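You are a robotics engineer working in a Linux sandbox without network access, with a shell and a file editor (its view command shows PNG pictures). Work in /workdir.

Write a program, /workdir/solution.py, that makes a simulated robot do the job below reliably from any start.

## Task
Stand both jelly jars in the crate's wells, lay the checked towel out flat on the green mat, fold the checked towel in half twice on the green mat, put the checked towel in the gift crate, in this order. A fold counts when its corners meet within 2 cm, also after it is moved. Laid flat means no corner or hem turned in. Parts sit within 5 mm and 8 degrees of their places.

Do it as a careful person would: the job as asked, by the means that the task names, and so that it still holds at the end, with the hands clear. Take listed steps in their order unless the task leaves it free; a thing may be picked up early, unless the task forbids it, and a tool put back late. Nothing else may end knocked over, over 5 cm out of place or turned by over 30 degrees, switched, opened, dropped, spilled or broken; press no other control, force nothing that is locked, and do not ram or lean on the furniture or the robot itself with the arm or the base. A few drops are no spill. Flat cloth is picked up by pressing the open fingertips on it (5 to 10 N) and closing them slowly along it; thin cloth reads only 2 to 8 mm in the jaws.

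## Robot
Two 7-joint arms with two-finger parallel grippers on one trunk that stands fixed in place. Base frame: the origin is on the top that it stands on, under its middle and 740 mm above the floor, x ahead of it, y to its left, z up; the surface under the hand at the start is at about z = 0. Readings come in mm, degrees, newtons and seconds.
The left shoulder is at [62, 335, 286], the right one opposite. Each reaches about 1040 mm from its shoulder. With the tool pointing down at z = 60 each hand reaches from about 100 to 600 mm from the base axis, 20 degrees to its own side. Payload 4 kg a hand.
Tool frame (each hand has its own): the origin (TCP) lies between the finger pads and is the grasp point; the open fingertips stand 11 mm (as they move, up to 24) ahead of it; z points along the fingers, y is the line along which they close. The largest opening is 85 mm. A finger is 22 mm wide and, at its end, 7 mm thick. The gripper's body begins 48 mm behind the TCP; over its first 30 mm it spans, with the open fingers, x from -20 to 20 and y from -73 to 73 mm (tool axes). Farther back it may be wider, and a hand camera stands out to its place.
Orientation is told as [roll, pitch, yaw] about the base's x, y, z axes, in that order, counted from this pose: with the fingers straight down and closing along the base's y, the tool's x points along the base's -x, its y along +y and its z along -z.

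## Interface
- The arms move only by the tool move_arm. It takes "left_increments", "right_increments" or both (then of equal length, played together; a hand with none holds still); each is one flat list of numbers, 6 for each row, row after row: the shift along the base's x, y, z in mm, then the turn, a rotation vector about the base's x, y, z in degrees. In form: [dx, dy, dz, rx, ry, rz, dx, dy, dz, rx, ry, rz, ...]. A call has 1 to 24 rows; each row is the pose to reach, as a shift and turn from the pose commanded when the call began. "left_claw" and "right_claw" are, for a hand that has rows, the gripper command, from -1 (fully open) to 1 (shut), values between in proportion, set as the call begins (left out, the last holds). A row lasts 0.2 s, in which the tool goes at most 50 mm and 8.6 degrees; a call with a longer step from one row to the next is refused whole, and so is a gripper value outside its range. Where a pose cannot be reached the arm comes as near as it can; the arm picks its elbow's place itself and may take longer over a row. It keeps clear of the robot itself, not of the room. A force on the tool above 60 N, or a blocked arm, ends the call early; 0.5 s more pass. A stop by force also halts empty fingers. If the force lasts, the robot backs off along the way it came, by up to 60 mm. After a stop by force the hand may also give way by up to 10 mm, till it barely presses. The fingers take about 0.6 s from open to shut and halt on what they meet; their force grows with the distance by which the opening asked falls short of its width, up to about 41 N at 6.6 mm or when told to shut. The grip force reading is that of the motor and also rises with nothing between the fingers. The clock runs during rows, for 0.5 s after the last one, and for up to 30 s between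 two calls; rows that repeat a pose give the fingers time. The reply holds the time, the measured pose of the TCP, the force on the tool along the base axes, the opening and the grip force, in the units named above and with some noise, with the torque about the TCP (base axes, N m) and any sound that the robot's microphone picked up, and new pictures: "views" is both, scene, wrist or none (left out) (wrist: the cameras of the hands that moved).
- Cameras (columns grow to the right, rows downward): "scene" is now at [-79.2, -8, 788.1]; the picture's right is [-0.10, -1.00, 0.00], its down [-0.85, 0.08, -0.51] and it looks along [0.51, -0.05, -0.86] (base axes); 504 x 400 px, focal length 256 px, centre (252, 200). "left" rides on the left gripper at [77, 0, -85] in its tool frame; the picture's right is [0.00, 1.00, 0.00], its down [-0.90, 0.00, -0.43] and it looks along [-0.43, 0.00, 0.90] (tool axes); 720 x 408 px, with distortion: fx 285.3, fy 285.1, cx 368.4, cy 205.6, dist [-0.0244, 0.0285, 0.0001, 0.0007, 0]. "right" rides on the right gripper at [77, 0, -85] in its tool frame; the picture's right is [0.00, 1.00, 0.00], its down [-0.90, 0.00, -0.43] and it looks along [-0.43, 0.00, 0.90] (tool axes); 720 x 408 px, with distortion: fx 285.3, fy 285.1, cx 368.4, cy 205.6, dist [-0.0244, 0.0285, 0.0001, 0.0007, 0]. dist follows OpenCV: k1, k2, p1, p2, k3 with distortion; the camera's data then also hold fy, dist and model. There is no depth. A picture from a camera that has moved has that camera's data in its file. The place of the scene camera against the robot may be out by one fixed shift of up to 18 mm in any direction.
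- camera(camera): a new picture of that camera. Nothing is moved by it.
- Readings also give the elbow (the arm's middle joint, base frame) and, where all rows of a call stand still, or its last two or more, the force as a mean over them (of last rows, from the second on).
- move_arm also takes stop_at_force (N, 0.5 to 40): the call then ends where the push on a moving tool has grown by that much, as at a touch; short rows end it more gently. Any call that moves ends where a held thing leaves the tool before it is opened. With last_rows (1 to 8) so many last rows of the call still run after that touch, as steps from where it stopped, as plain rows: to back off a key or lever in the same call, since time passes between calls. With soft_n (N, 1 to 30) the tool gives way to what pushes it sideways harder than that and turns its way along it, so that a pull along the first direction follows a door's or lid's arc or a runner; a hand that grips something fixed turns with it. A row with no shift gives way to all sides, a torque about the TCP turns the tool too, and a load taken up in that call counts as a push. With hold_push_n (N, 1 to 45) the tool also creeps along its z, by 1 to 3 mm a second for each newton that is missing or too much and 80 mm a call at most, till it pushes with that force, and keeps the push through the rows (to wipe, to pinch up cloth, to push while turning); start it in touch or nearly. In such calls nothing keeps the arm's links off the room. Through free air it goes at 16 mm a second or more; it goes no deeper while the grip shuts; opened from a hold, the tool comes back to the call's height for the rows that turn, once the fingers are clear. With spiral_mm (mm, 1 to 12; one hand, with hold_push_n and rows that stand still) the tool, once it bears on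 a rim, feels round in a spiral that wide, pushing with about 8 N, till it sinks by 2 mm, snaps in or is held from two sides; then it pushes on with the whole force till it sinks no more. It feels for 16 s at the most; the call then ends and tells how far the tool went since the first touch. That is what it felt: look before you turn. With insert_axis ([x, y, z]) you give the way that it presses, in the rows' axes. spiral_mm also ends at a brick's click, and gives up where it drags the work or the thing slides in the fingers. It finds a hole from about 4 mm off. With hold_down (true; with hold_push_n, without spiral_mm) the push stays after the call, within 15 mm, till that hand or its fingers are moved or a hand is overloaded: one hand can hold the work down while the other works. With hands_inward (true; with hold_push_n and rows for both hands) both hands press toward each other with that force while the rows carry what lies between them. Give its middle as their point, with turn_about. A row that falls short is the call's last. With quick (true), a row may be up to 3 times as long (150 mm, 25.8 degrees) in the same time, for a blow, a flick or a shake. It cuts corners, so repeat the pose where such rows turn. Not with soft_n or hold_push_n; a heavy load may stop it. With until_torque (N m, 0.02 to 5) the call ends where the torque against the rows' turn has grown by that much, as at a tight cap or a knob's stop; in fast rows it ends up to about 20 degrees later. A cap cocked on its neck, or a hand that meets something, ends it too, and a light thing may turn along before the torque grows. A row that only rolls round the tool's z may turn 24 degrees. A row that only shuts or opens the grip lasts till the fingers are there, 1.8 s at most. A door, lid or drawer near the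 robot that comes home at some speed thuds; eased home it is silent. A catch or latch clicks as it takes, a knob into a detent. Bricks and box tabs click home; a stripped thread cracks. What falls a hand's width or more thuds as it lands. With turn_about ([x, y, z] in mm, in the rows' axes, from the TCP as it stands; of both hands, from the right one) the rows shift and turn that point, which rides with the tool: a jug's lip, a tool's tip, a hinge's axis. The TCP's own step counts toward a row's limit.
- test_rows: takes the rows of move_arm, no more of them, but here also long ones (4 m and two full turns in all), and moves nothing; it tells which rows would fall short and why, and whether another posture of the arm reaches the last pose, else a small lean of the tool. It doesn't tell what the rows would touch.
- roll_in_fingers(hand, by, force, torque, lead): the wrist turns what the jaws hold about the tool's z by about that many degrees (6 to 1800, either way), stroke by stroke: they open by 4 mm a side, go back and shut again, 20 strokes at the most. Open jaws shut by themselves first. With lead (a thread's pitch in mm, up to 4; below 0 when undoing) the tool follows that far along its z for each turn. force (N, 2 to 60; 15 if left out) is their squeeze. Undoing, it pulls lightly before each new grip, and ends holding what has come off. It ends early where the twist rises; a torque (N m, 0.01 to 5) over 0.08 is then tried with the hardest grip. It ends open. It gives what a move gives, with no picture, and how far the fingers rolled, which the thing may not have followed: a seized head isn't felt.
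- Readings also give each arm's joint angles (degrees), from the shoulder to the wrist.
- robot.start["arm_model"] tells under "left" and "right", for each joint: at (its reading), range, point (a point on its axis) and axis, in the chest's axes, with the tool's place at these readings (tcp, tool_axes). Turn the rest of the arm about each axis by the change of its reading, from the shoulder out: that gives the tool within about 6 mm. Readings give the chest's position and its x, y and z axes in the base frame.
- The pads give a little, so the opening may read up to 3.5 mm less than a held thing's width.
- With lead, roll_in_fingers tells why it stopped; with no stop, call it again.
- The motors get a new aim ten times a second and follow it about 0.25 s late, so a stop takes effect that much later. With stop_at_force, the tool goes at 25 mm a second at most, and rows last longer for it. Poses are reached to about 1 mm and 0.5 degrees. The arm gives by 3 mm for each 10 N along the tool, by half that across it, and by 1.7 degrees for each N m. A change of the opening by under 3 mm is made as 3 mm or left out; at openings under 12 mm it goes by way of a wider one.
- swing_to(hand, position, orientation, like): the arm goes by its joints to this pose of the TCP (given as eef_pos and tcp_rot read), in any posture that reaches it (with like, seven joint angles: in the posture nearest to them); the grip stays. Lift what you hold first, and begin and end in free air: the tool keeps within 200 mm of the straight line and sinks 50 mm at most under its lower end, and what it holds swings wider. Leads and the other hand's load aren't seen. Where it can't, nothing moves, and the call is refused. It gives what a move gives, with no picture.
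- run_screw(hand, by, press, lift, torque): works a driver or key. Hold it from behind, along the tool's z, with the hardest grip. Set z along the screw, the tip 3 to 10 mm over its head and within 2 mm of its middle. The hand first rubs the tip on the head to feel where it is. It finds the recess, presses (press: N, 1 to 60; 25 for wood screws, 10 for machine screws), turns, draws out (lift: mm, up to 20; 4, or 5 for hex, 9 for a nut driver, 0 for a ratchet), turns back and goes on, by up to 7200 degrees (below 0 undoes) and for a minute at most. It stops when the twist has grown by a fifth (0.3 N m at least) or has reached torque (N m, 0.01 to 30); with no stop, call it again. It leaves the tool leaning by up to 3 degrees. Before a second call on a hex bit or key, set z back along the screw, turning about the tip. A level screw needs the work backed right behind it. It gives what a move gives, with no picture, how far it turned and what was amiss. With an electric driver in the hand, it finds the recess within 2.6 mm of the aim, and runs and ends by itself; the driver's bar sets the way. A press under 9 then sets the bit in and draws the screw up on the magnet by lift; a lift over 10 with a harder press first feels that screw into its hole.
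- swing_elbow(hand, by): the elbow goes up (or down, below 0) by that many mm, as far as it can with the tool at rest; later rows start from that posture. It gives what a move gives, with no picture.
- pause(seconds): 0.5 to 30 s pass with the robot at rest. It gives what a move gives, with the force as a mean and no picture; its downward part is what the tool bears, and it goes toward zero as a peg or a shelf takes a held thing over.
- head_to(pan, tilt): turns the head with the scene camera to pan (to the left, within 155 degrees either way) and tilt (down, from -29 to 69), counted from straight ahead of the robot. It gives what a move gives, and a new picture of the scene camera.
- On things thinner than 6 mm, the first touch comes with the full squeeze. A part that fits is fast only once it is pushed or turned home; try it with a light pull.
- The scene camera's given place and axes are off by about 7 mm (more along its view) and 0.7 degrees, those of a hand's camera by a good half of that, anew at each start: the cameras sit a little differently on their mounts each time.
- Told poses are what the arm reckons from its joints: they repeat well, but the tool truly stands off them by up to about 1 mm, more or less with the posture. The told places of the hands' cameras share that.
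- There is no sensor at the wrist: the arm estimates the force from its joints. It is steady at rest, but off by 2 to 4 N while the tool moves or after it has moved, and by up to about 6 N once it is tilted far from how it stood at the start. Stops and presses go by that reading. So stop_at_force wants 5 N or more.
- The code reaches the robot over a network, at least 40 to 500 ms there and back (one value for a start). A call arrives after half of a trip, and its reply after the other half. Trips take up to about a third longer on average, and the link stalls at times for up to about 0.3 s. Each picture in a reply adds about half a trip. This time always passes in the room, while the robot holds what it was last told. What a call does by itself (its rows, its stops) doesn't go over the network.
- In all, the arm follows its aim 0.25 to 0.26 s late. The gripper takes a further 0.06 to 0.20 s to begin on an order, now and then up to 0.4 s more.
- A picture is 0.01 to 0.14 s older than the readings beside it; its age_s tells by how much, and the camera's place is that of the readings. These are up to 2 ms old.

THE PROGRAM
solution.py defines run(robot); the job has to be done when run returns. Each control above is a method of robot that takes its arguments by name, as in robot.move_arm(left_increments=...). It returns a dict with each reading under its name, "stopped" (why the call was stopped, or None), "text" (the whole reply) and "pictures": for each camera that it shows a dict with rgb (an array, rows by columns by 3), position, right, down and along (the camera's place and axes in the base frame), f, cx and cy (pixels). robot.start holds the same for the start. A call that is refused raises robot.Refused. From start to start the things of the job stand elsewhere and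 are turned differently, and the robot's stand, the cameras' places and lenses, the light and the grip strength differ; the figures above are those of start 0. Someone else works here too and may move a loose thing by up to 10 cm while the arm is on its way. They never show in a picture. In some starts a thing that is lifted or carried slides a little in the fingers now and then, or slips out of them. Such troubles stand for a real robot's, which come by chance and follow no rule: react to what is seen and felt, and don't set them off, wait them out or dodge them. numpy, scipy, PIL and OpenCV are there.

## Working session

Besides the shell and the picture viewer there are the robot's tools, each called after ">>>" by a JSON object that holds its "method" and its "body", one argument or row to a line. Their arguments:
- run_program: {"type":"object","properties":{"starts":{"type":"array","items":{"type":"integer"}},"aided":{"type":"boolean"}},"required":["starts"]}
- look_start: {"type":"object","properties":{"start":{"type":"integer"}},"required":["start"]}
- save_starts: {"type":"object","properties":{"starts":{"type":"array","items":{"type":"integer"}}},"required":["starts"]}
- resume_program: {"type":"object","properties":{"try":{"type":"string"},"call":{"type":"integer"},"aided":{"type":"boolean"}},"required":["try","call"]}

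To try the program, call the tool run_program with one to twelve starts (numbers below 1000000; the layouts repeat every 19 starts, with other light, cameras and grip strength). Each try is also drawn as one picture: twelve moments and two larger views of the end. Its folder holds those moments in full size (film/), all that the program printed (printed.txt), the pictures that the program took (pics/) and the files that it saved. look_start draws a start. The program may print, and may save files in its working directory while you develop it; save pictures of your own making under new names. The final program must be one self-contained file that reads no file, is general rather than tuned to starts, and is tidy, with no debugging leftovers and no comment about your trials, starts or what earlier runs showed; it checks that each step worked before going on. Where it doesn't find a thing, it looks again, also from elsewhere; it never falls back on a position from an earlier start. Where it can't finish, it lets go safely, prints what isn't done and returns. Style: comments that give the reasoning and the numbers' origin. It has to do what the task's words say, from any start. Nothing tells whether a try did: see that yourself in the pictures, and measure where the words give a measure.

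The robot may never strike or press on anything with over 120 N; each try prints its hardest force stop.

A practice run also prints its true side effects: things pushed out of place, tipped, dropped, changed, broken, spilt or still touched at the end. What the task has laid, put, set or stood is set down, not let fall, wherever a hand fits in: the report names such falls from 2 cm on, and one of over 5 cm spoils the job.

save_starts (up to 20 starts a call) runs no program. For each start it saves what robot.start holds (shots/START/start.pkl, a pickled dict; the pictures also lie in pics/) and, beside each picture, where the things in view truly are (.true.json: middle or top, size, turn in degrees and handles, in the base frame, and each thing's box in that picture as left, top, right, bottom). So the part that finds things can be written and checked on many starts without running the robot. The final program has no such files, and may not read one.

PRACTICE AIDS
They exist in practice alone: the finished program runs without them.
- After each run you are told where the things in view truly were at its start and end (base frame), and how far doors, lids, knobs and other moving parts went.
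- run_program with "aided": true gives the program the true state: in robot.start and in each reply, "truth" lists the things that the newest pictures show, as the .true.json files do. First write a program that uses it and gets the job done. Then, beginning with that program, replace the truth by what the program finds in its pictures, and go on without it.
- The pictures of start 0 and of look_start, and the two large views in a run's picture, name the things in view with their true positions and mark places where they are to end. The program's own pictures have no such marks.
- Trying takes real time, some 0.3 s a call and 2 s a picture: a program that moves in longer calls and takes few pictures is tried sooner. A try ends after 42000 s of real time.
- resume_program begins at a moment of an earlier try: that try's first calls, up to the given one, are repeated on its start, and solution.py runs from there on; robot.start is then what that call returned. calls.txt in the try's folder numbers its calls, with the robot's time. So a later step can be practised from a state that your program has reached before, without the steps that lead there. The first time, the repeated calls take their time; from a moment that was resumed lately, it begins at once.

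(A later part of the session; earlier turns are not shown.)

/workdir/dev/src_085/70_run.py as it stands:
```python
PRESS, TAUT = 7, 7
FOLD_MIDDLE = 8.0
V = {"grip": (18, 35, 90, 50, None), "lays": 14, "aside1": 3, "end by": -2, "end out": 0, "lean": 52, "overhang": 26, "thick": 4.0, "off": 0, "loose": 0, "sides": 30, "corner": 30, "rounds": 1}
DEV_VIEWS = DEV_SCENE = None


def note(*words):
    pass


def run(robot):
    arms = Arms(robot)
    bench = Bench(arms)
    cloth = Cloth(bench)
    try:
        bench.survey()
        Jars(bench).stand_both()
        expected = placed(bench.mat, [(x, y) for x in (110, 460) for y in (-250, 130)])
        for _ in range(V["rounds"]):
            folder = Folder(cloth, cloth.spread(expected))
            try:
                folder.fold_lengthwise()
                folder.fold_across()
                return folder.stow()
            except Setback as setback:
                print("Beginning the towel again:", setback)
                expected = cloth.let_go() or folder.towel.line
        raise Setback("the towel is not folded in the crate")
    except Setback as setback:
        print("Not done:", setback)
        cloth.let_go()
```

View /workdir/view/m.png

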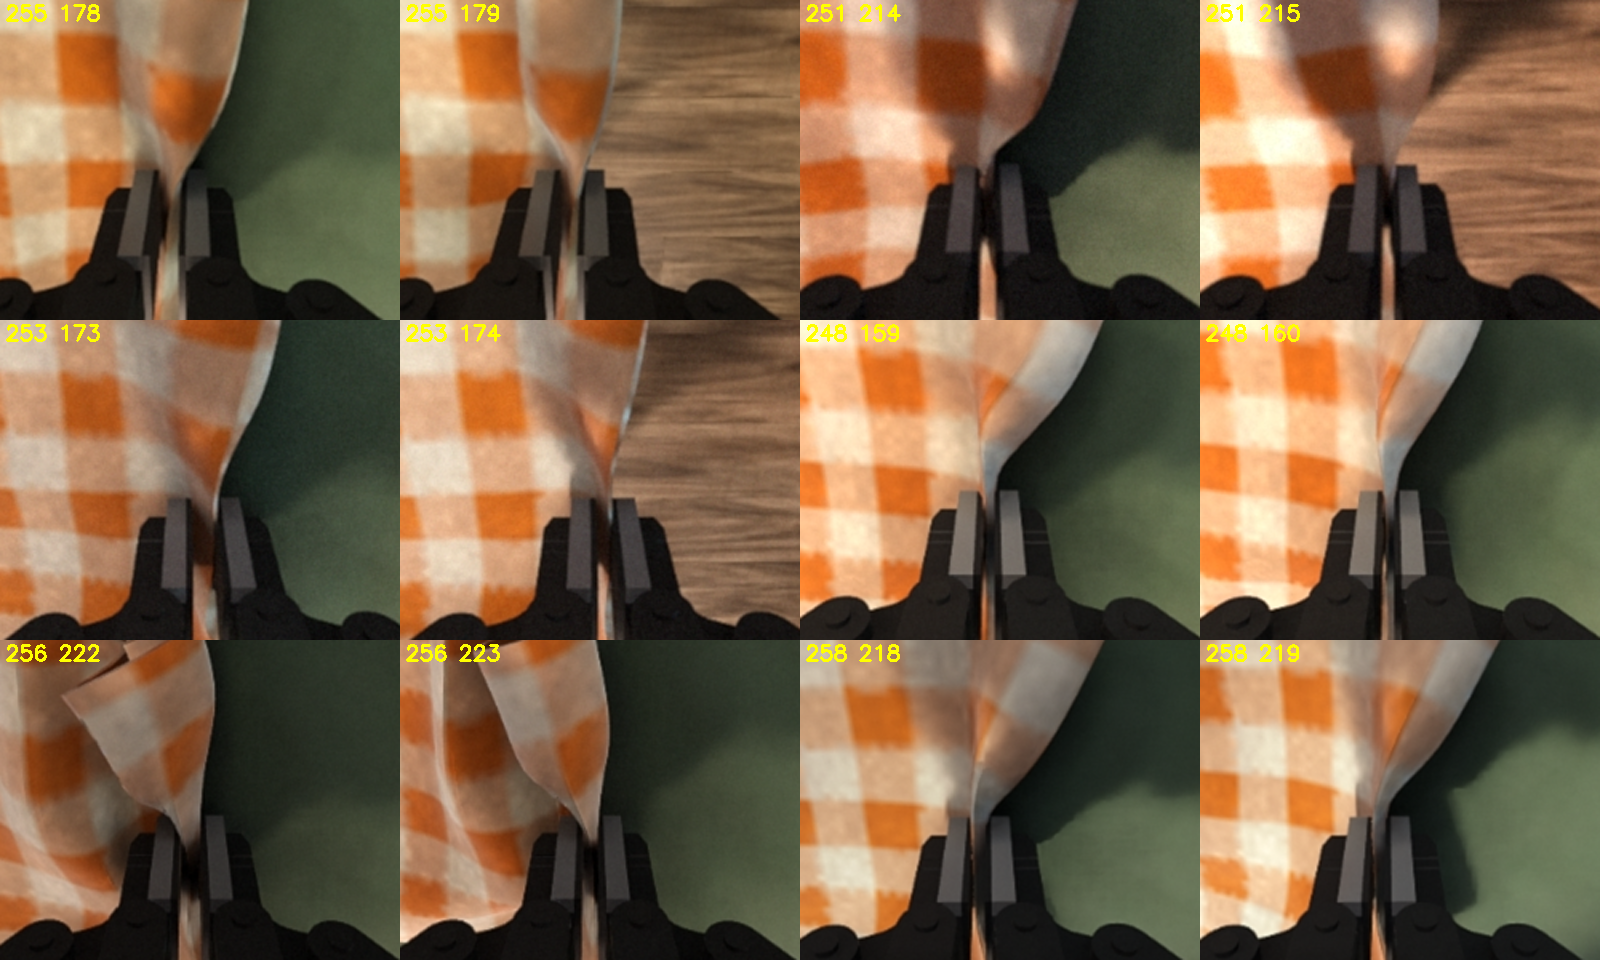

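```bash
cd /workdir; ls; ls dev; wc -l src/*; cat src/00_head.py src/65_fold.py src/70_run.py
```

```text
__pycache__
dev
pics
runs
shots
solution.py
src
start0
view
b1.py
b2.py
b3.py
b4.py
brief.sh
build.sh
cl.py
draw.py
ds.py
e1.py
e2.py
e3.py
e4.py
folds.py
hook.py
kin.py
last.sh
lays.py
lg.py
lock
m4.py
mock.py
mock2.py
mont.py
old_towel.py
ov.py
ov2.py
res.sh
s5.py
s6.py
s7.py
s8.py
s9.py
s_tmp.py
seq.py
short.sh
show.sh
src_031
src_037
src_045
src_065
src_085
src_old
stows.py
tcal.py
tcal2.py
tcorner.py
tedge.py
tflat.py
tflat2.py
tlid.py
tm.py
tq.py
trank.py
tseat.py
tseg.py
tsq.py
tstripe.py
ttow.py
var.py
vl.py
w0.py
w1.py
w2.py
w3.py
w4.py
w5.py
w6lib.py
w7.py
w8.py
x10.py
x11.py
x12.py
x13.py
x8.py
x9.py
xlib.py
y1.py
y1b.py
y2.py
y3.py
ylib.py
z1.py
z2.py
zoom.py
   55 src/00_head.py
  248 src/10_view.py
    2 src/15_kinds.py
  271 src/20_towel.py
  200 src/30_arms.py
  155 src/40_bench.py
  140 src/50_jars.py
  365 src/60_cloth.py
  251 src/65_fold.py
   31 src/70_run.py
 1718 total
"""Stand two jars in the crate's wells, spread the towel on the mat, fold it twice
and lay it in the crate. Lengths are in mm, angles in degrees, all in the base frame."""

import itertools

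import cv2
import numpy as np
from scipy import ndimage
from scipy.optimize import least_squares
from scipy.spatial.transform import Rotation


class Box:
    """A kind of rectangular thing: its size, and the mix in which it stands out
    from the grey table by at least twice `contrast`."""

    def __init__(self, size, height, mix, contrast):
        self.size, self.height, self.mix, self.contrast = np.array(size), height, mix, contrast


WORK_AREA = ((0, -750), (800, 600))
FINGER_SHADOWS = [np.array([
    (232, 242), (278, 242), (278, 305), (232, 400), (505, 400), (452, 305), (452, 242), (498, 242),
    (545, 305), (600, 322), (720, 385), (720, 408), (0, 408), (0, 385), (130, 322), (185, 305)])]
LABEL_RADIUS, LID_RADIUS = 21.0, 25.5

PERIOD = 36.0

HEM_PHASE = 13.7
TOWEL_LONG, TOWEL_SHORT = 436.0, 297.0
STRIPE_DEPTHS = np.array([TOWEL_LONG, TOWEL_SHORT]) / 2 % PERIOD + PERIOD / 4

NEAR_RIGHT, FAR_RIGHT, FAR_LEFT, NEAR_LEFT = range(4)

HANDS = ("left", "right")
SIDE = {"left": 1, "right": -1}
FINGERS_DOWN = np.diag([-1.0, 1, -1])
FINGER = 23.0
WRIST = 310.0
CAMERA = np.array([77.0, 0, -85])
CAMERA_TILT = 25.5
NEAREST, FARTHEST = 272.0, 700.0
OPEN = 85.0
TRAVEL = 140.0

JAR_RADIUS, JAR_HEIGHT, JAR_GRASP = 28.0, 82.0, 41.0
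JAR_SLIDE = 30.0
CRATE_FLOOR = 5.0
WELLS = np.array([(136.5, -67), (136.5, 67)])
BAY_MIDDLE, BAY_SIZE = np.array([-34.0, 0]), np.array([267.0, 196])


class Setback(Exception):
    """A step did not come off; the message says what was seen or felt."""

# ---------------------------------------------------------------- folding and stowing

def carried(poses, middle, turn, z):
    """The hands' poses, moved to a new middle and turned as one rigid pair."""
    start, pivot = middle_of(poses), np.r_[0, 0, turn]
    return {hand: hand_pose(middle + placed(pivot, pose[:2] - start), z, pose[3] + turn, placed(pivot, pose[4:]))
            for hand, pose in poses.items()}


def middle_of(poses):
    return np.mean([pose[:2] for pose in poses.values()], 0)


def joined(*stations):
    """Paths through stations, each of which gives a pose or a path for each hand."""
    return {hand: [pose for station in stations for pose in np.reshape(station[hand], (-1, 6))]
            for hand in stations[0]}


def level_pair(points, z, yaws):
    poses = {hand: level_pose(hand, point, z, yaws[hand]) for hand, point in points.items()}
    if any(pose is None for pose in poses.values()):
        raise Setback("the towel is out of reach")
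    return poses


def laying_down(ends, way, drop):
    """Stations that lay cloth, hanging by `drop`, down along `way`. As it lands the hands go
    on almost level by 50 mm, which turns the ends of both layers back and leaves no tuck."""
    legs = ((drop + 50, drop + 8), (drop + 27, drop - 22), (drop - 15, drop - 47), (22, 20), (0, 0))
    return [{hand: shifted(pose, -back * way, pose[2] + up) for hand, pose in ends.items()} for back, up in legs]


def jaw_pose(xy, z, yaw, lean, opening):
    """The pose of a hand, leaning along the line in which it closes, that has its lower
    fingertip at this place. The fingers swing on links, so they shorten as they open."""
    cos, sin = heading(np.linalg.norm(lean))
    shorter = 12 * (opening / OPEN) ** 2.6
    return hand_pose(xy - (shorter * sin + opening / 2 * cos) * unit(lean),
                     z - shorter * cos + opening / 2 * sin, yaw, lean)


def scoop_pose(xy, z, inward, opening):
    """The right hand, leaning out over the table's edge, with its lower fingertip at this place."""
    return jaw_pose(xy, z, bearing(inward) - 270, -SCOOP_LEAN * inward, opening)


def scooping(rim, along):
    return [scoop_pose(rim - out * along, z, along, SCOOP_OPENING) for out, z in SCOOP]


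class Folder:
    """Folds the flat towel to a strip, then to a square, and lays that in the crate."""

    def __init__(self, cloth, towel):
        self.cloth, self.bench, self.arms = cloth, cloth.bench, cloth.arms
        self.towel = towel
        self.strip = np.array([STRIP[0] - 15, self.bench.edge - OVERHANG + TOWEL_LONG / 2])
        self.first_stripes = [towel.first_stripes(corner) for corner in range(4)]
        self.corners = []

    def check_reach(self, poses, *stations):
        if not self.arms.can_follow(joined(self.arms.over(poses), *stations)):
            raise Setback("the arms cannot follow the fold")

    def follow(self, stations, step):
        self.arms.move(joined(*stations), step=step, views=DEV_VIEWS)
        if not self.cloth.holds(stations[0]):
            raise Setback("the towel slipped from the fingers")

    def release(self, way):
        """Open, with room on the side to which the held cloth falls back, and rise."""
        arms = self.arms
        arms.move({hand: [shifted(arms.pose(hand), 8 * way)] for hand in HANDS}, dict.fromkeys(HANDS, 36), rest=1)
        arms.move({hand: [shifted(arms.pose(hand), z=TRAVEL)] for hand in HANDS}, step=25, views=DEV_VIEWS)

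    def check_fold(self, middle, size, z, on_top, limit):
        """Look at the fold. All corners gather at its far left, where the outline shows the
        outermost and the checks show the one on top; those now covered were seen before."""
        frame = middle + (np.array(size) / 2 + 28) * [(-1, -1), (-1, 1), (1, -1), (1, 1)]
        towel = self.towel = self.bench.look_at_towel(placed(self.bench.mat, frame), z)
        note("towel", towel)
        self.corners += [towel.quad()[FAR_LEFT], towel.top_corner(FAR_LEFT, self.first_stripes[on_top])]
        apart = dist(np.array(self.corners)[:, None], self.corners).max()
        note("apart", apart)
        if max(self.cloth.misfit(towel, size)) > 13 or apart > limit:
            raise Setback("the fold is not even")

    def fold_lengthwise(self):
        """Lifted by the middles of its short hems, the towel hangs with its halves
        face to face, and it is laid down so with the crease towards the robot."""
        arms, mat, towel = self.arms, self.bench.mat, self.towel
        self.feel_edge()
        near_right, far_right, far_left, near_left = towel.quad()
        points = {"left": towel.halfway(far_left, near_left, 25), "right": towel.halfway(near_right, far_right, 25)}
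        points = {hand: point + V["aside1"] * heading(mat[2]) for hand, point in points.items()}
        across = bearing(points["left"] - points["right"])
        poses = level_pair(points, 0, {"left": across, "right": across - 360})
        half = dist(*points.values()) / 2
        drop, back = TOWEL_SHORT / 2 - 25, -heading(mat[2])
        ends, drawn = (level_pair({hand: placed(mat, middle + (19 - TOWEL_SHORT / 4, SIDE[hand] * half)) for hand in HANDS},
                                  14, {"left": mat[2] + 90, "right": mat[2] - 270}) for middle in (STRIP, self.strip))
        start, *down = laying_down(ends, back, drop)
        up = [{hand: shifted(pose, z=start[hand][2]) for hand, pose in poses.items()}, start]
        self.check_reach(poses, *up, *down, drawn)
        arms.move(arms.over({hand: shifted(pose, z=60) for hand, pose in poses.items()}), dict.fromkeys(HANDS, 51))
        arms.move({hand: [touching(pose, 6)] for hand, pose in poses.items()}, step=35)
        arms.press(HANDS, PRESS + 1)
        arms.move(dict.fromkeys(HANDS, []), dict.fromkeys(HANDS, 0), rest=4, hold_push_n=PRESS + 1)
        self.follow([{hand: shifted(arms.pose(hand), z=28) for hand in HANDS}], 15)
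        self.follow(up, 30)
        self.follow(down, 24)
        arms.move(dict.fromkeys(HANDS, []), rest=3)
        self.follow([drawn], 10)
        self.release(back)
        self.check_fold(self.strip, (TOWEL_SHORT / 2 - 3, TOWEL_LONG - OVERHANG + 3), 6.0, FAR_LEFT, 11)

    def feel_edge(self):
        """Touch the table's side with the fingertip that is later to rise close by it."""
        arms, bench = self.arms, self.bench
        inward = heading(bench.mat[2] + 90)
        rim = placed(bench.mat, (self.strip[0], bench.edge))
        above, outside, touch, inside = (scoop_pose(rim - out * inward, z, inward, SCOOP_OPENING)
                                         for out, z in ((25, 20), (10, -7), (0, -7), (-12, -7)))
        arms.move(arms.over({"right": above}), {"right": SCOOP_OPENING})
        arms.move({"right": [outside]}, step=15)
        if arms.move({"right": [inside]}, step=2, stop_at_force=6):
            raise Setback("the table's edge is not where it was seen")
        arms.move({"right": []}, rest=1)
        note("felt edge", bench.edge, (arms.pose("right") - touch)[:2] @ inward)
        bench.edge += (arms.pose("right") - touch)[:2] @ inward
        arms.move({"right": [outside, above]})
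        self.strip[1] = bench.edge - OVERHANG + TOWEL_LONG / 2

    def rim_beyond(self, point, along):
        """Where a line across the mat meets the table's edge."""
        mat = self.bench.mat
        return crossing((point, along), (placed(mat, (0, self.bench.edge)), heading(mat[2])))

    def scoop(self, rim, along):
        """Bring one finger up under the cloth that stands out over the table's edge, and shut the other on it."""
        arms = self.arms
        way = scooping(rim, along)
        arms.move(arms.over({"right": way[0]}), {"right": SCOOP_OPENING})
        arms.move({"right": way[1:3]}, step=12, rest=1, views=DEV_VIEWS)
        arms.move({"right": way[3:]}, step=6, rest=1, views=DEV_VIEWS)
        out, z = SCOOP[-1]
        # The fingers act sooner than the arm, so only small steps keep the lower one in its place.
        for opening in np.linspace(SCOOP_OPENING, 0, 6)[1:]:
            arms.move({"right": [scoop_pose(rim - out * along, z, along, opening)]}, {"right": opening},
                      rest=1 + 2 * (opening == 0), views=DEV_VIEWS if opening == 0 else None)
        note("scooped", arms.width("right"))

    def overhang(self, rim, along):
        """The drooping end of the strip does not show its length, but the checks on the table do."""
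        back = left_of(along)
        _, depths = self.towel.stripes(rim - 56 * back, np.array([along, back]))
        return (self.first_stripes[NEAR_RIGHT][0] - depths[0] - 8) % PERIOD + 8

    def fold_across(self):
        """The right hand takes the overhanging end by its faces and turns that half over like a page."""
        arms = self.arms
        near_right, far_right, far_left, near_left = self.towel.quad()
        end = (far_left + near_left) / 2
        along = unit(end - (near_right + far_right) / 2)
        rim = self.rim_beyond(end, along)
        overhang = self.overhang(rim, along)
        note("overhang", overhang, TOWEL_LONG - dist(rim, end), "rim", rim, "end", end)
        scoop = scooping(rim, along)
        start, bite = rim - SCOOP[-1][0] * along, overhang - SCOOP[-1][0]
        end = end - (bite + V["end by"]) * along - V["end out"] * left_of(along)
        middle, half, yaw = (start + end) / 2, (end - start) / 2, scoop[0][3]
        page = [hand_pose(middle + part * half, 15 + up * np.linalg.norm(half), yaw, lean * along)
                for part, up, lean in PAGE_TURN]
        arms.move(arms.over({"left": self.bench.aside()}))
        self.check_reach({"right": scoop[0]}, {"right": scoop + page})
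        self.scoop(rim, along)
        self.follow([{"right": page[:4]}], 25)
        self.follow([{"right": page[4:]}], 20)
        last = page[-1]
        arms.move({"right": [jaw_pose(last[:2], last[2], yaw, last[4:], 24)]}, {"right": 24}, rest=2)
        away = jaw_pose(last[:2] + (bite + 12) * along, last[2], yaw, last[4:], 24)
        arms.move({"right": [away]}, step=10, views=DEV_VIEWS)
        arms.move({"right": [shifted(away, z=TRAVEL)]})
        self.check_fold(self.strip + (0, TOWEL_LONG / 4), (TOWEL_SHORT / 2, TOWEL_LONG / 2), 10.0, NEAR_RIGHT, V["square"])

    def nip(self, pose, inward):
        """Shut the fingers round the square's last crease. A pinch from above takes the top layer
        alone; a finger that comes along the mat from outside pushes up all four. The inner
        finger stays where it is, and the hand tilts to keep the outer one lower by the cloth's 4 mm."""
        arms = self.arms

        def astride(opening, z):
            tilt = min(np.degrees(4 / (opening + 7)), 8)
            return hand_pose(pose[:2] - opening / 2 * inward, z, pose[3], pose[4:] - tilt * inward)

        wide = NIP + 6
        arms.move(arms.over({"right": astride(wide, 70)}), {"right": wide})
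        arms.move({"right": [touching(astride(wide, 0), 8)]}, step=35)
        arms.press(["right"], PRESS - 1)
        for opening, rest in ((wide / 2, 1), (0, 3)):
            arms.move({"right": [astride(opening, arms.pose("right")[2])]}, {"right": opening},
                      rest=rest, hold_push_n=PRESS - 1, views=DEV_VIEWS if opening == 0 else None)
        note("nipped", arms.width("right"))

    def stow(self):
        """The square is lifted by its last crease, in which all layers lie nested, and laid along the bay."""
        bench, arms, square = self.bench, self.arms, self.towel
        bench.look_at_crate()
        bench.park()
        arms.move(arms.over({"left": bench.aside()}))
        near, far, _, _ = square.quad()
        inward, along = left_of(unit(far - near)), heading(bench.mat[2] + 90)
        apex = square.inside_edge((near + far) / 2, inward, 0)
        pose = level_pair({"right": apex + NIP * inward}, 0, {"right": bearing(inward) - 270})["right"]
        rim, ahead = self.rim_beyond(apex, along), heading(bench.crate[2])
        down = [hand_pose(placed(bench.crate, (x, 0)), z, bench.crate[2] - 90, lean * ahead) for x, z, lean in INTO_BAY]
        if V["stow"] == 0:
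            end = hand_pose(rim - 4 * along, 12, bearing(along) - 270)
            up = [hand_pose(rim + on * along, z, end[3], lean * along) for on, z, lean in PEEL]
            self.check_reach({"right": pose}, {"right": [end, *scooping(rim, along), *up, *down]})
            self.nip(pose, inward)
            self.follow([{"right": [shifted(arms.pose("right"), z=12), end]}], 16)
            arms.move({"right": [shifted(end, -14 * along)]}, {"right": 36}, rest=2, views=DEV_VIEWS)
            self.scoop(rim, along)
        else:
            up = [shifted(pose, on * inward, z) for on, z in ((60, 120), (150, 177), (160, 295))]
            self.check_reach({"right": pose}, {"right": [*up, *down]})
            self.nip(pose, inward)
            self.follow([{"right": [shifted(arms.pose("right"), z=27)]}], 15)
        self.follow([{"right": up}], 20)
        self.follow([{"right": down[:3]}], 22)
        self.follow([{"right": down[3:7]}], 16)
        self.follow([{"right": down[7:]}], 12)
        arms.move({"right": [shifted(arms.pose("right"), 8 * ahead)]}, {"right": 30}, rest=2)
        arms.move({"right": [shifted(arms.pose("right"), z=TRAVEL)]}, step=25, views=DEV_VIEWS)
        bench.look({"right": camera_pose(placed(bench.crate, BAY_MIDDLE + (0, 40)), 300, -90, 20)})
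        bench.look({"right": camera_pose(placed(bench.crate, BAY_MIDDLE + (40, 0)), 300, 0, 20)})
        bench.park()


STRIP = np.array([110.0, -37])
NIP = 29.0
OVERHANG = 26.0
SCOOP_OPENING, SCOOP_LEAN = 66.0, 52.0
SCOOP = ((46, 10), (40, -26), (2.5, -36), (2.5, 4))
PAGE_TURN = ((-0.93, 0.24, -42), (-0.58, 0.63, -24), (0, 0.78, 0), (0.45, 0.68, 16), (0.72, 0.5, 26),
             (0.92, 0.24, 34), (0.98, 0.09, 38), (1, 0, 38))
PEEL = ((4, 40, -42), (50, 125, -20), (130, 195, 0), (160, 280, 0))
INTO_BAY = ((-150, 280, 20), (-205, 255, 25), (-205, 214, 25), (-130, 200, 28), (-75, 165, 30), (-40, 115, 30),
            (-10, 70, 30), (34, 50, 30), (45, 22, 15))
PRESS, TAUT = 7, 7
FOLD_MIDDLE = 8.0
V = {"grip": (18, 35, 90, 50, None), "lays": 30, "aside1": 3, "end by": 5, "end out": 6, "stow": 0, "square": 15, "rounds": 4}
DEV_VIEWS = DEV_SCENE = None


def note(*words):
    pass


def run(robot):
    arms = Arms(robot)
    bench = Bench(arms)
    cloth = Cloth(bench)
    try:
        bench.survey()
        Jars(bench).stand_both()
        expected = placed(bench.mat, [(x, y) for x in (110, 460) for y in (-250, 130)])
        for _ in range(V["rounds"]):
            folder = Folder(cloth, cloth.spread(expected))
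            try:
                folder.fold_lengthwise()
                folder.fold_across()
                return folder.stow()
            except Setback as setback:
                print("Beginning the towel again:", setback)
                expected = cloth.let_go() or folder.towel.line
        raise Setback("the towel is not folded in the crate")
    except Setback as setback:
        print("Not done:", setback)
        cloth.let_go()
```

```bash
cd /workdir; cat src/20_towel.py src/30_arms.py
```

```text
# ---------------------------------------------------------------- the towel

class Towel:
    """The towel's outline in one view, and which stretches of it are hems."""

    STEP = 2.0  # spacing of the outline's points

    def __init__(self, view, centre, z, keep_out=()):
        plan = self.plan = Plan(view, np.subtract(centre, (400, 420)), np.add(centre, (400, 420)),
                                z, 1.25)
        self.dye = blur(log_ratio(plan.rgb, 0, 2), 0.8)
        self.mask = self.segment(keep_out)
        self.area = self.mask.sum() * plan.step ** 2
        if self.area > 0:
            self.trace()

    def segment(self, keep_out):
        """The dark checks show as dots of dye that nothing else on the table has.
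        All three shades are equally bright in the red channel, so the region is
        grown from the dots up to the strongest edge in that channel."""
        plan, px = self.plan, 1 / self.plan.step
        free = plan.seen.copy()
        for pose, size in keep_out:
            free &= ~plan.inside(pose, size)
        yellow = blur(log_ratio(plan.rgb, 1, 2), 2 * px)
        dots = cv2.morphologyEx(yellow, cv2.MORPH_TOPHAT, disc(15 * px)) > 0.25
        dots &= free & (log_ratio(plan.rgb, 0, 1) > 0.2) & (plan.rgb[..., 0] > 60)
        dots = cv2.morphologyEx(dots.astype(np.uint8), cv2.MORPH_OPEN, disc(2 * px))
        groups, count = ndimage.label(ndimage.distance_transform_edt(1 - dots) < 24 * px)
        if dots.sum() < 600 * px * px:
            return np.zeros_like(free)
        sizes = [ndimage.label(dots * (groups == k + 1))[1] for k in range(count)]
        dots = dots * (groups == np.argmax(sizes) + 1)
        away = ndimage.distance_transform_edt(1 - dots) * plan.step
        red = blur(plan.rgb[..., 0], 1)
        bright = red / (blur(red * dots, 20 * px) / (blur(dots, 20 * px) + 1e-6) + 1)
        # Overexposed orange turns yellow-green, but the mat is far darker.
        green = (blur(share(plan.rgb, MAT.mix), 1) > MAT.contrast) & (bright < 0.75)
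        grey = (away > 35) & (away < 80) & free & ~green
        cast = np.percentile(self.dye[grey], 30) if grey.sum() > 500 else 0.0
        warm = (self.dye > cast + 0.3) & (bright > 0.7) & (away < 28) & ~green & free
        cool = (self.dye < cast + 0.08) & (bright < 0.9)
        seeds = np.zeros(free.shape, np.int32)
        seeds[cv2.erode((green | cool | (bright < 0.4)).astype(np.uint8), disc(1)) > 0] = 1
        seeds[away > 34] = 1
        seeds[cv2.erode(warm.astype(np.uint8), disc(2)) > 0] = 2
        # What is out of sight seeds neither side, and its black border lets nothing through.
        relief = np.repeat((red * free).astype(np.uint8)[..., None], 3, -1)
        grown = (cv2.watershed(relief, seeds * free) == 2) & free
        grown = cv2.morphologyEx(grown.astype(np.uint8), cv2.MORPH_CLOSE, disc(3))
        parts, count = ndimage.label(cv2.morphologyEx(grown, cv2.MORPH_OPEN, disc(2)))
        if count == 0:
            return np.zeros_like(free)
        return ndimage.binary_fill_holes(parts == np.bincount(parts.ravel())[1:].argmax() + 1)

    def trace(self):
        plan = self.plan
        contour = max(cv2.findContours(self.mask.astype(np.uint8), cv2.RETR_EXTERNAL,
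                                       cv2.CHAIN_APPROX_NONE)[0], key=len)
        if cv2.contourArea(contour, True) < 0:
            contour = contour[::-1]
        line = ndimage.gaussian_filter1d(plan.low + contour[:, 0] * plan.step, 1.5, 0, mode="wrap")
        along = np.r_[0, np.cumsum(dist(line, np.roll(line, -1, 0)))]
        even = np.arange(0, along[-1], self.STEP)
        line = np.stack([np.interp(even, along[:-1], c, period=along[-1]) for c in line.T], -1)
        self.tangent = unit(np.roll(line, -6, 0) - np.roll(line, 6, 0))
        inward = left_of(self.tangent)
        # The mask ends one pixel short of the edge.
        self.line = line - plan.step * inward
        self.cut = plan.read(plan.seen, self.line - 5 * inward) < 0.5

        # Beside a hem the stripes run parallel to the outline, and a dyed stripe
        # begins right at the hem or half a period in. Folds cut the checks anywhere.
        depth = np.arange(3, 3 + PERIOD, 1.5)
        strip = np.minimum(plan.read(self.dye, self.line[:, None] + depth[:, None] * inward[:, None]), 1.6)
        strip -= strip.mean(1, keepdims=True)
        span = int(PERIOD / self.STEP)
        wave = ndimage.uniform_filter1d(strip @ np.exp(-2j * np.pi * depth / PERIOD), span, mode="wrap")
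        power = ndimage.uniform_filter1d((strip ** 2).sum(1), span, mode="wrap")
        wave *= np.exp(2j * np.pi * HEM_PHASE / PERIOD) / np.sqrt(power * len(depth) / 2 + 1e-6)
        self.wave = wave
        self.hem = np.where(self.cut, 0, wave.real - 0.5 * np.sign(wave.real) * np.minimum(
            np.abs(wave.imag), 2 * np.abs(wave.real)))

    def stretch(self, index, start, end):
        """Indices of the outline from `start` to `end` mm past a point (before it if negative)."""
        steps = np.arange(abs(start), abs(end), self.STEP) / self.STEP
        return (index + np.sign(end) * steps).astype(int) % len(self.line)

    def tips(self):
        """The places where the outline turns outward sharply."""
        line = self.line
        back, on = unit(np.roll(line, 12, 0) - line), unit(np.roll(line, -12, 0) - line)
        turn = np.degrees(np.arctan2((left_of(-back) * on).sum(1), (-back * on).sum(1)))
        peaks = (turn > 35) & (turn == ndimage.maximum_filter1d(turn, 35, mode="wrap"))
        found = [self.tip_at(i) for i in np.flatnonzero(peaks) if not self.cut[i]]
        found.sort(key=lambda tip: -tip.quality)
        return [tip for i, tip in enumerate(found)
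                if all(dist(tip.point, better.point) > 30 for better in found[:i])]

    def tip_at(self, index):
        """A tip is a corner of the towel where two hems meet at a right angle. The
        hems are also tried further out, past a curled or turned-in end."""
        point = self.line[index]
        near = self.plan.xy[self.mask]
        tip = Tip(point, unit(near[dist(near, point) < 55].mean(0) - point))
        for start, end, worth in ((10, 64, 1.0), (35, 95, 0.8), (60, 120, 0.6)):
            sides = [self.stretch(index, sign * start, sign * end) for sign in (1, -1)]
            lines = [fit_line(self.line[side]) for side in sides]
            hems = np.array([direction for _, direction in lines])
            hemlike = min(abs(self.hem[side[7:]].mean()) for side in sides)
            if hemlike < 0.55 or left_of(hems[0]) @ hems[1] < np.cos(np.radians(20)):
                continue
            corner = crossing(*lines)
            gap = dist(self.line, corner).min()
            quality = worth * np.clip((40 - gap) / 34, 0, 1)
            if quality > tip.quality:
                tip = Tip(corner, unit(hems.sum(0)), hems, quality, gap)
        return tip

    def hem_ends(self):
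        """Points 16 mm short of where a hem leaves the outline; gaps of 20 mm are bridged."""
        found = []
        for sign in (1, -1):
            hem = ndimage.maximum_filter1d(sign * self.hem > 0.55, 11, mode="wrap")
            hem = ndimage.minimum_filter1d(hem, 11 + 16, mode="wrap")
            found += [Tip(self.line[i], left_of(self.tangent[i]))
                      for i in np.flatnonzero(hem != np.roll(hem, 1))]
        return found

    def hem_between(self, a, b):
        """How much of the straight way from a to b has a hem beside it."""
        along = unit(b - a)
        local = (self.line - a) @ np.array([along, left_of(along)]).T
        beside = (local[:, 0] > 0) & (local[:, 0] < dist(a, b)) & (np.abs(local[:, 1]) < 35)
        beside &= np.abs(self.tangent @ along) > 0.9
        return abs(self.hem[beside & (np.abs(self.hem) > 0.55)].sum()) * self.STEP

    def beside(self, a, b, band):
        """Which points of the outline run along the straight way from a to b."""
        local = local_to(np.r_[a, bearing(b - a)], self.line)
        return (np.abs(local[:, 1]) < band) & (self.tangent @ unit(b - a) > 0.8)

    def quad(self):
        """The corners of an outline with four sides, in the order near right, far right,
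        far left, near left. A side may be bowed, so in the end only its parts near a corner count."""
        corners = cv2.boxPoints(cv2.minAreaRect(self.line.astype(np.float32))).astype(float)
        middle = corners.mean(0)
        corners = np.array(sorted(corners, key=lambda c: bearing(c - middle)))
        for band, reach in ((25, np.inf), (25, 130), (8, 110)):
            fitted = []
            for k, corner in enumerate(corners):
                lines = []
                for a, b in ((corners[k - 1], corner), (corner, corners[k - 3])):
                    side = self.beside(a, b, band) & (dist(self.line, corner) < reach)
                    lines.append(fit_line(self.line[side]) if side.sum() > 10 else (a, unit(b - a)))
                fitted.append(crossing(*lines))
            corners = np.array(fitted)
        return corners

    def hemmed(self):
        """The least share that any of the four sides has of one and the same hem; a side
        that is turned in cuts the checks elsewhere. The corners blur the last 30 mm."""
        corners, shares = self.quad(), []
        for a, b in zip(corners, np.roll(corners, -1, 0)):
            local = local_to(np.r_[a, bearing(b - a)], self.line)
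            hem = self.hem[(np.abs(local - (dist(a, b) / 2, 0)) < (dist(a, b) / 2 - 30, 40)).all(1)]
            shares.append(max((hem > 0.3).sum(), (hem < -0.3).sum()) / max(len(hem), 1))
        return min(shares)

    def halfway(self, a, b, inset):
        """The point `inset` inside the side from corner a to corner b that halves the cloth.
        The checks are centred on the towel, so it is on the nearest edge of a stripe,
        even where a ruffled end makes the outline's middle a few mm out."""
        along = unit(b - a)
        point = (a + b) / 2 + 25 * left_of(along)
        run, band = np.arange(-PERIOD, PERIOD, 1.0), np.arange(-9, 9, 2.0)
        strip = self.plan.read(self.dye, point + run[:, None, None] * along + band[:, None] * left_of(along))
        strip = np.minimum(strip, 1.6).mean(1)
        dyed = np.angle((strip - strip.mean()) @ np.exp(2j * np.pi * run / PERIOD)) * PERIOD / (2 * np.pi)
        return self.inside_edge(point + (dyed % (PERIOD / 2) - PERIOD / 4) * along, left_of(along), inset)

    def inside_edge(self, point, inward, inset):
        """The point, moved along `inward` to lie `inset` inside the outline a finger's width around."""
        local = local_to(np.r_[point, bearing(inward)], self.line)
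        edge = (np.abs(local[:, 1]) < 14) & (np.abs(local[:, 0]) < 60)
        if not edge.any():
            raise Setback("the towel's edge is not straight")
        return point + (np.percentile(local[edge, 0], 25) + inset) * inward

    def corner_frame(self, number):
        """A corner of the quad, and the ways from it along the long and the short side."""
        corners = self.quad()
        return corners[number], unit(corners[[3 - number, number ^ 1]] - corners[number])

    def stripes(self, corner, ways):
        """The two sets of stripes near a corner: the direction across each, and how
        far from the corner the middle of a dyed stripe lies, give or take whole periods."""
        offsets = self.plan.xy - corner
        weight = np.maximum(1 - (dist(offsets, 56 * ways.sum(0)) / 48) ** 2, 0)
        near = weight > 0
        dye = np.minimum(self.dye[near], 1.6)
        dye = weight[near] * (dye - np.average(dye, weights=weight[near]))
        normals, depths = [], []
        for way in ways:
            trials = heading(bearing(way) + np.arange(-12, 12.1, 0.5)).T
            waves = dye @ np.exp(2j * np.pi / PERIOD * offsets[near] @ trials.T)
            best = np.abs(waves).argmax()
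            normals.append(trials[best])
            depths.append(np.angle(waves[best]) * PERIOD / (2 * np.pi))
        return np.array(normals), np.array(depths)

    def first_stripes(self, number):
        """Which of the two possible depths the first dyed stripes have at a corner of the flat towel."""
        _, depths = self.stripes(*self.corner_frame(number))
        return STRIPE_DEPTHS + PERIOD / 2 * np.round((depths - STRIPE_DEPTHS) / (PERIOD / 2))

    def top_corner(self, number, first_stripes):
        """Where the top layer's own corner lies. Against the layers below its edge
        hardly shows, but its checks tell, if it is at most 28 mm inside the outline."""
        corner, ways = self.corner_frame(number)
        normals, depths = self.stripes(corner, ways)
        return corner + np.linalg.solve(normals, (depths - first_stripes + 8) % PERIOD - 8)


class Tip:
    """A point of the outline; `quality` runs from 0 for a mere fold to 1 for a
    corner of the towel that lies flat, and `gap` is how much of a corner is missing."""

    def __init__(self, point, inward, hems=(), quality=0.0, gap=0.0):
        self.point, self.inward, self.hems, self.quality, self.gap = point, inward, hems, quality, gap

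    def hem_towards(self, other):
        """The hem that runs from this corner to another point, if one does."""
        along = unit(other.point - self.point)
        return next((hem for hem in self.hems if hem @ along > np.cos(np.radians(20))), None)


def fit_line(points):
    """A point on the line through the points and its direction, from first to last."""
    fit = cv2.fitLine(points.astype(np.float32), cv2.DIST_L1, 0, 0.01, 0.01).ravel().astype(float)
    return fit[2:], fit[:2] * (1 if fit[:2] @ (points[-1] - points[0]) >= 0 else -1)


def crossing(first, second):
    (a, u), (b, v) = first, second
    return a + u * ((b - a) @ left_of(v)) / (u @ left_of(v) + 1e-9)


def ranked_pairs(towel):
    """Pairs of places to hold the towel up by, the most promising first.

    Held by two corners of a hem it hangs flat. Held by one corner and a point
    on one of its hems, that corner's other hem hangs straight and offers two
    corners next time. Held by any two far points, it trails a corner. A hem
    that is not in sight all the way may have a flap on it, which stays draped over it."""
    pairs = []
    for a, b in itertools.combinations(towel.tips() + towel.hem_ends(), 2):
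        span = dist(a.point, b.point)
        if span < 190:
            continue
        ends = [p.quality * (p.hem_towards(q) is not None) for p, q in ((a, b), (b, a))]
        if span > TOWEL_LONG + 25:
            ends = [0, 0]
        long = span > TOWEL_SHORT + 35
        uncovered = min(towel.hem_between(a.point, b.point) / (0.85 * span - 25), 1) ** 2
        worth = max(ends) * (800 if long else 400) + min(ends) * (400 if span > TOWEL_SHORT - 35 else 100)
        score = span * (0.8 + 0.6 * uncovered) + worth * (0.3 + 0.7 * uncovered)
        pairs.append((score, a, b))
    return sorted(pairs, key=lambda pair: -pair[0])

# ---------------------------------------------------------------- moving the arms

def hand_pose(xy, z, yaw, lean=(0, 0)):
    """A pose is the place of the shut fingertips, the hand's yaw, and how far the
    wrist leans from upright towards x and y. The fingers close across the yaw's heading."""
    return np.array([xy[0], xy[1], z, yaw, lean[0], lean[1]], float)


def shifted(pose, by=(0, 0), z=None):
    return hand_pose(pose[:2] + by, pose[2] if z is None else z, pose[3], pose[4:])


def tool_frame(pose):
    lean = Rotation.from_rotvec([-pose[5], pose[4], 0], degrees=True)
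    axes = (lean * Rotation.from_euler("z", pose[3], degrees=True)).as_matrix() @ FINGERS_DOWN
    return pose[:3] - FINGER * axes[:, 2], axes


def camera_pose(xy, z, yaw, pitch):
    """The pose that puts a hand's camera at a place; at CAMERA_TILT it looks straight down."""
    pose = hand_pose((0, 0), 0, yaw, pitch * heading(yaw))
    tcp, axes = tool_frame(pose)
    pose[:3] = np.r_[xy, z] - tcp - axes @ CAMERA
    return pose


def wrist_offset(hand, pose):
    """The way from the shoulder to the wrist, whose length the elbow limits."""
    lean = np.radians(np.hypot(*pose[4:]))
    up = np.r_[np.sin(lean) * unit(pose[4:]), np.cos(lean)]
    return pose[:3] + (FINGER + WRIST) * up - (62, 335 * SIDE[hand], 286)


def in_reach(hand, pose, margin=6):
    span = np.linalg.norm(wrist_offset(hand, pose))
    return NEAREST + margin < span < FARTHEST - margin


def leaned_into_reach(hand, pose):
    pose = pose.copy()
    while not in_reach(hand, pose, 0) and np.hypot(*pose[4:]) < 55:
        offset = wrist_offset(hand, pose)
        step = unit(offset[:2]) * (0.5 if np.linalg.norm(offset) < 2 * NEAREST else -0.5)
        pose[4:] += step
        if step @ offset[:2] < 0 and np.linalg.norm(offset[:2]) < 50:
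            break
    return pose


def level_pose(hand, xy, z, yaw):
    """The most upright pose in reach that keeps both fingertips level, or None.
    Leaning far towards the camera's side would lower the camera onto the table."""
    for lean in sorted(range(-24 - int(z / 2.5), 46), key=abs):
        pose = hand_pose(xy, z, yaw, lean * heading(yaw))
        if in_reach(hand, pose):
            return pose
    return None


def gap_between(poses):
    """The room between the two hands, each taken as the balls of HAND_HULL."""
    left, right = (tcp + HAND_HULL[:, :3] @ axes.T for tcp, axes in map(tool_frame, poses.values()))
    return (dist(left[:, None], right) - HAND_HULL[:, 3:] - HAND_HULL[:, 3]).min()


def subdivided(ways, step, turn):
    """Waypoints (hands by points by 6) with points put in between, in step for all hands."""
    points = [ways[:, 0]]
    for a, b in zip(np.moveaxis(ways[:, :-1], 1, 0), np.moveaxis(ways[:, 1:], 1, 0)):
        angle = np.abs(b[:, 3] - a[:, 3]) + dist(a[:, 4:], b[:, 4:])
        count = int(max(dist(a[:, :3], b[:, :3]).max() / step, angle.max() / turn)) + 1
        points += list(np.linspace(a, b, count + 1)[1:])
    return np.stack(points, 1)


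def increments(frames, origin):
    """Rows for the robot. Turns are counted on past half a circle, so that the
    way from row to row is the short one."""
    rows, last = [], np.zeros(3)
    for tcp, axes in frames:
        turn = Rotation.from_matrix(axes @ origin[1].T).as_rotvec(degrees=True)
        last = min(turn, turn - 360 * unit(turn), key=lambda option: dist(option, last))
        rows += [*(tcp - origin[0]), *last]
    return [float(value) for value in rows]


HAND_HULL = np.array([(0, 0, z, 48) for z in range(-90, -340, -40)]
                     + [(0, y, -55, 25) for y in (-42, 0, 42)] + [(75, 0, -95, 30)], float)
ELBOW_OUT = {"left": [-10, 25, -45, 90, 18, 75, 55], "right": [-45, 25, -50, 90, 22, 75, 55]}


class Arms:
    """Moves the hands along paths: a dict that gives a list of poses for each hand."""

    def __init__(self, robot):
        self.robot, self.reading = robot, robot.start

    def frame(self, hand):
        turn = Rotation.from_euler("xyz", self.reading[hand + "_tcp_rot"], degrees=True)
        return np.array(self.reading[hand + "_eef_pos"], float), turn.as_matrix() @ FINGERS_DOWN

    def pose(self, hand):
        tcp, axes = self.frame(hand)
        tip, up = tcp + FINGER * axes[:, 2], -axes[:, 2]
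        lean = unit(up[:2]) * np.degrees(np.arccos(min(up[2], 1)))
        upright = Rotation.from_rotvec([lean[1], -lean[0], 0], degrees=True).apply(-axes[:, 0])
        return hand_pose(tip, tip[2], wrapped(bearing(upright), 130 * SIDE[hand]), lean)

    def width(self, hand):
        return self.reading[hand + "_grip_width"]

    def force(self, hand):
        return self.reading[hand + "_contact_force"][2]

    def rows(self, paths, step, turn):
        """The poses of each hand row by row, leaned where the arm needs it."""
        count = max(map(len, paths.values())) + 1
        ways = [[self.pose(hand), *path] for hand, path in paths.items()]
        ways = subdivided(np.array([way + way[-1:] * (count - len(way)) for way in ways]), step, turn)
        for hand, way in zip(paths, ways):
            way[1:] = np.reshape([leaned_into_reach(hand, pose) for pose in way[1:]], (-1, 6))
        return dict(zip(paths, subdivided(ways, step, turn)[:, 1:]))

    def can_follow(self, paths):
        step = 120
        while max(map(len, (rows := self.rows(paths, step, step / 2)).values())) > 24:
            step *= 1.3
        try:
            reply = self.robot.test_rows(**{
                hand + "_increments": increments(map(tool_frame, way), self.frame(hand))
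                for hand, way in rows.items()})
        except self.robot.Refused:
            return False
        return "fall short" not in reply["text"]

    def move(self, paths, openings=None, step=45, rest=0, views=None, **options):
        """Follow the paths, at most `step` mm a row, then stand for `rest` rows. The
        openings are set at the outset. Returns False where a guarded move is stopped."""
        rows = self.rows({hand: path or [self.pose(hand)] for hand, path in paths.items()}, step, 8.2)
        frames = {hand: [tool_frame(pose) for pose in [*way, *way[-1:].repeat(rest, 0)]]
                  for hand, way in rows.items()}
        origins = {hand: self.frame(hand) for hand in paths}
        for hand, opening in (openings or {}).items():
            options[hand + "_claw"] = 1 - 2 * opening / OPEN
        count = max(map(len, frames.values()))
        for first in range(0, count, 24):
            for hand, way in frames.items():
                options[hand + "_increments"] = increments(way[first:first + 24], origins[hand])
                origins[hand] = way[first:first + 24][-1]
            if views and first + 24 >= count:
                options["views"] = views
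            self.reading = self.robot.move_arm(**options)
            if self.reading["stopped"] and not ("hold_push_n" in options and "left the tool" in self.reading["stopped"]):
                if "stop_at_force" in options:
                    return False
                raise Setback(self.reading["stopped"])
        if "hold_push_n" not in options:
            for hand, way in rows.items():
                # The first move after a press ends a few mm off in height.
                if (np.abs(self.pose(hand) - way[-1]) > (8, 8, 15, 6, 6, 6)).any():
                    raise Setback(f"the {hand} hand fell short")
        return True

    def press(self, hands, force, **options):
        """Creep down until each hand bears on what is below it. The push outlasts the call."""
        for _ in range(3):
            self.move(dict.fromkeys(hands, []), rest=5, hold_push_n=force, **options)
            if all(self.force(hand) > force - 2 for hand in hands):
                return

    def try_move(self, *args, **options):
        """For the way out of a setback, where a further stop is no reason to stay."""
        try:
            return self.move(*args, **options)
        except (Setback, self.robot.Refused):
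            return False

    def swing(self, hand, pose):
        """Go to a pose with the elbow up and outward. Rows let it drift, in the end
        into the other arm's way or round behind the shoulder."""
        tcp, axes = tool_frame(pose)
        turn = Rotation.from_matrix(axes @ FINGERS_DOWN).as_euler("xyz", degrees=True)
        drift = np.subtract(self.reading[hand + "_joint angles"], ELBOW_OUT[hand])[:3]
        if dist(tcp, self.frame(hand)[0]) > 10 or np.abs(drift).max() > 30:
            try:
                self.reading = self.robot.swing_to(hand=hand, position=tcp.tolist(),
                                                   orientation=turn.tolist(), like=ELBOW_OUT[hand])
            except self.robot.Refused:
                self.try_move(self.over({hand: pose}))

    def over(self, poses):
        """Paths that rise clear of jars and cloth, cross over and come down to the poses."""
        paths = {}
        for hand, pose in poses.items():
            start, end = (shifted(p, z=max(p[2], TRAVEL)) for p in (self.pose(hand), pose))
            # The turn is over before the hands come close to each other.
            paths[hand] = [start, np.r_[0.3 * start[:3] + 0.7 * end[:3], end[3:]], end, pose]
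        return paths
```

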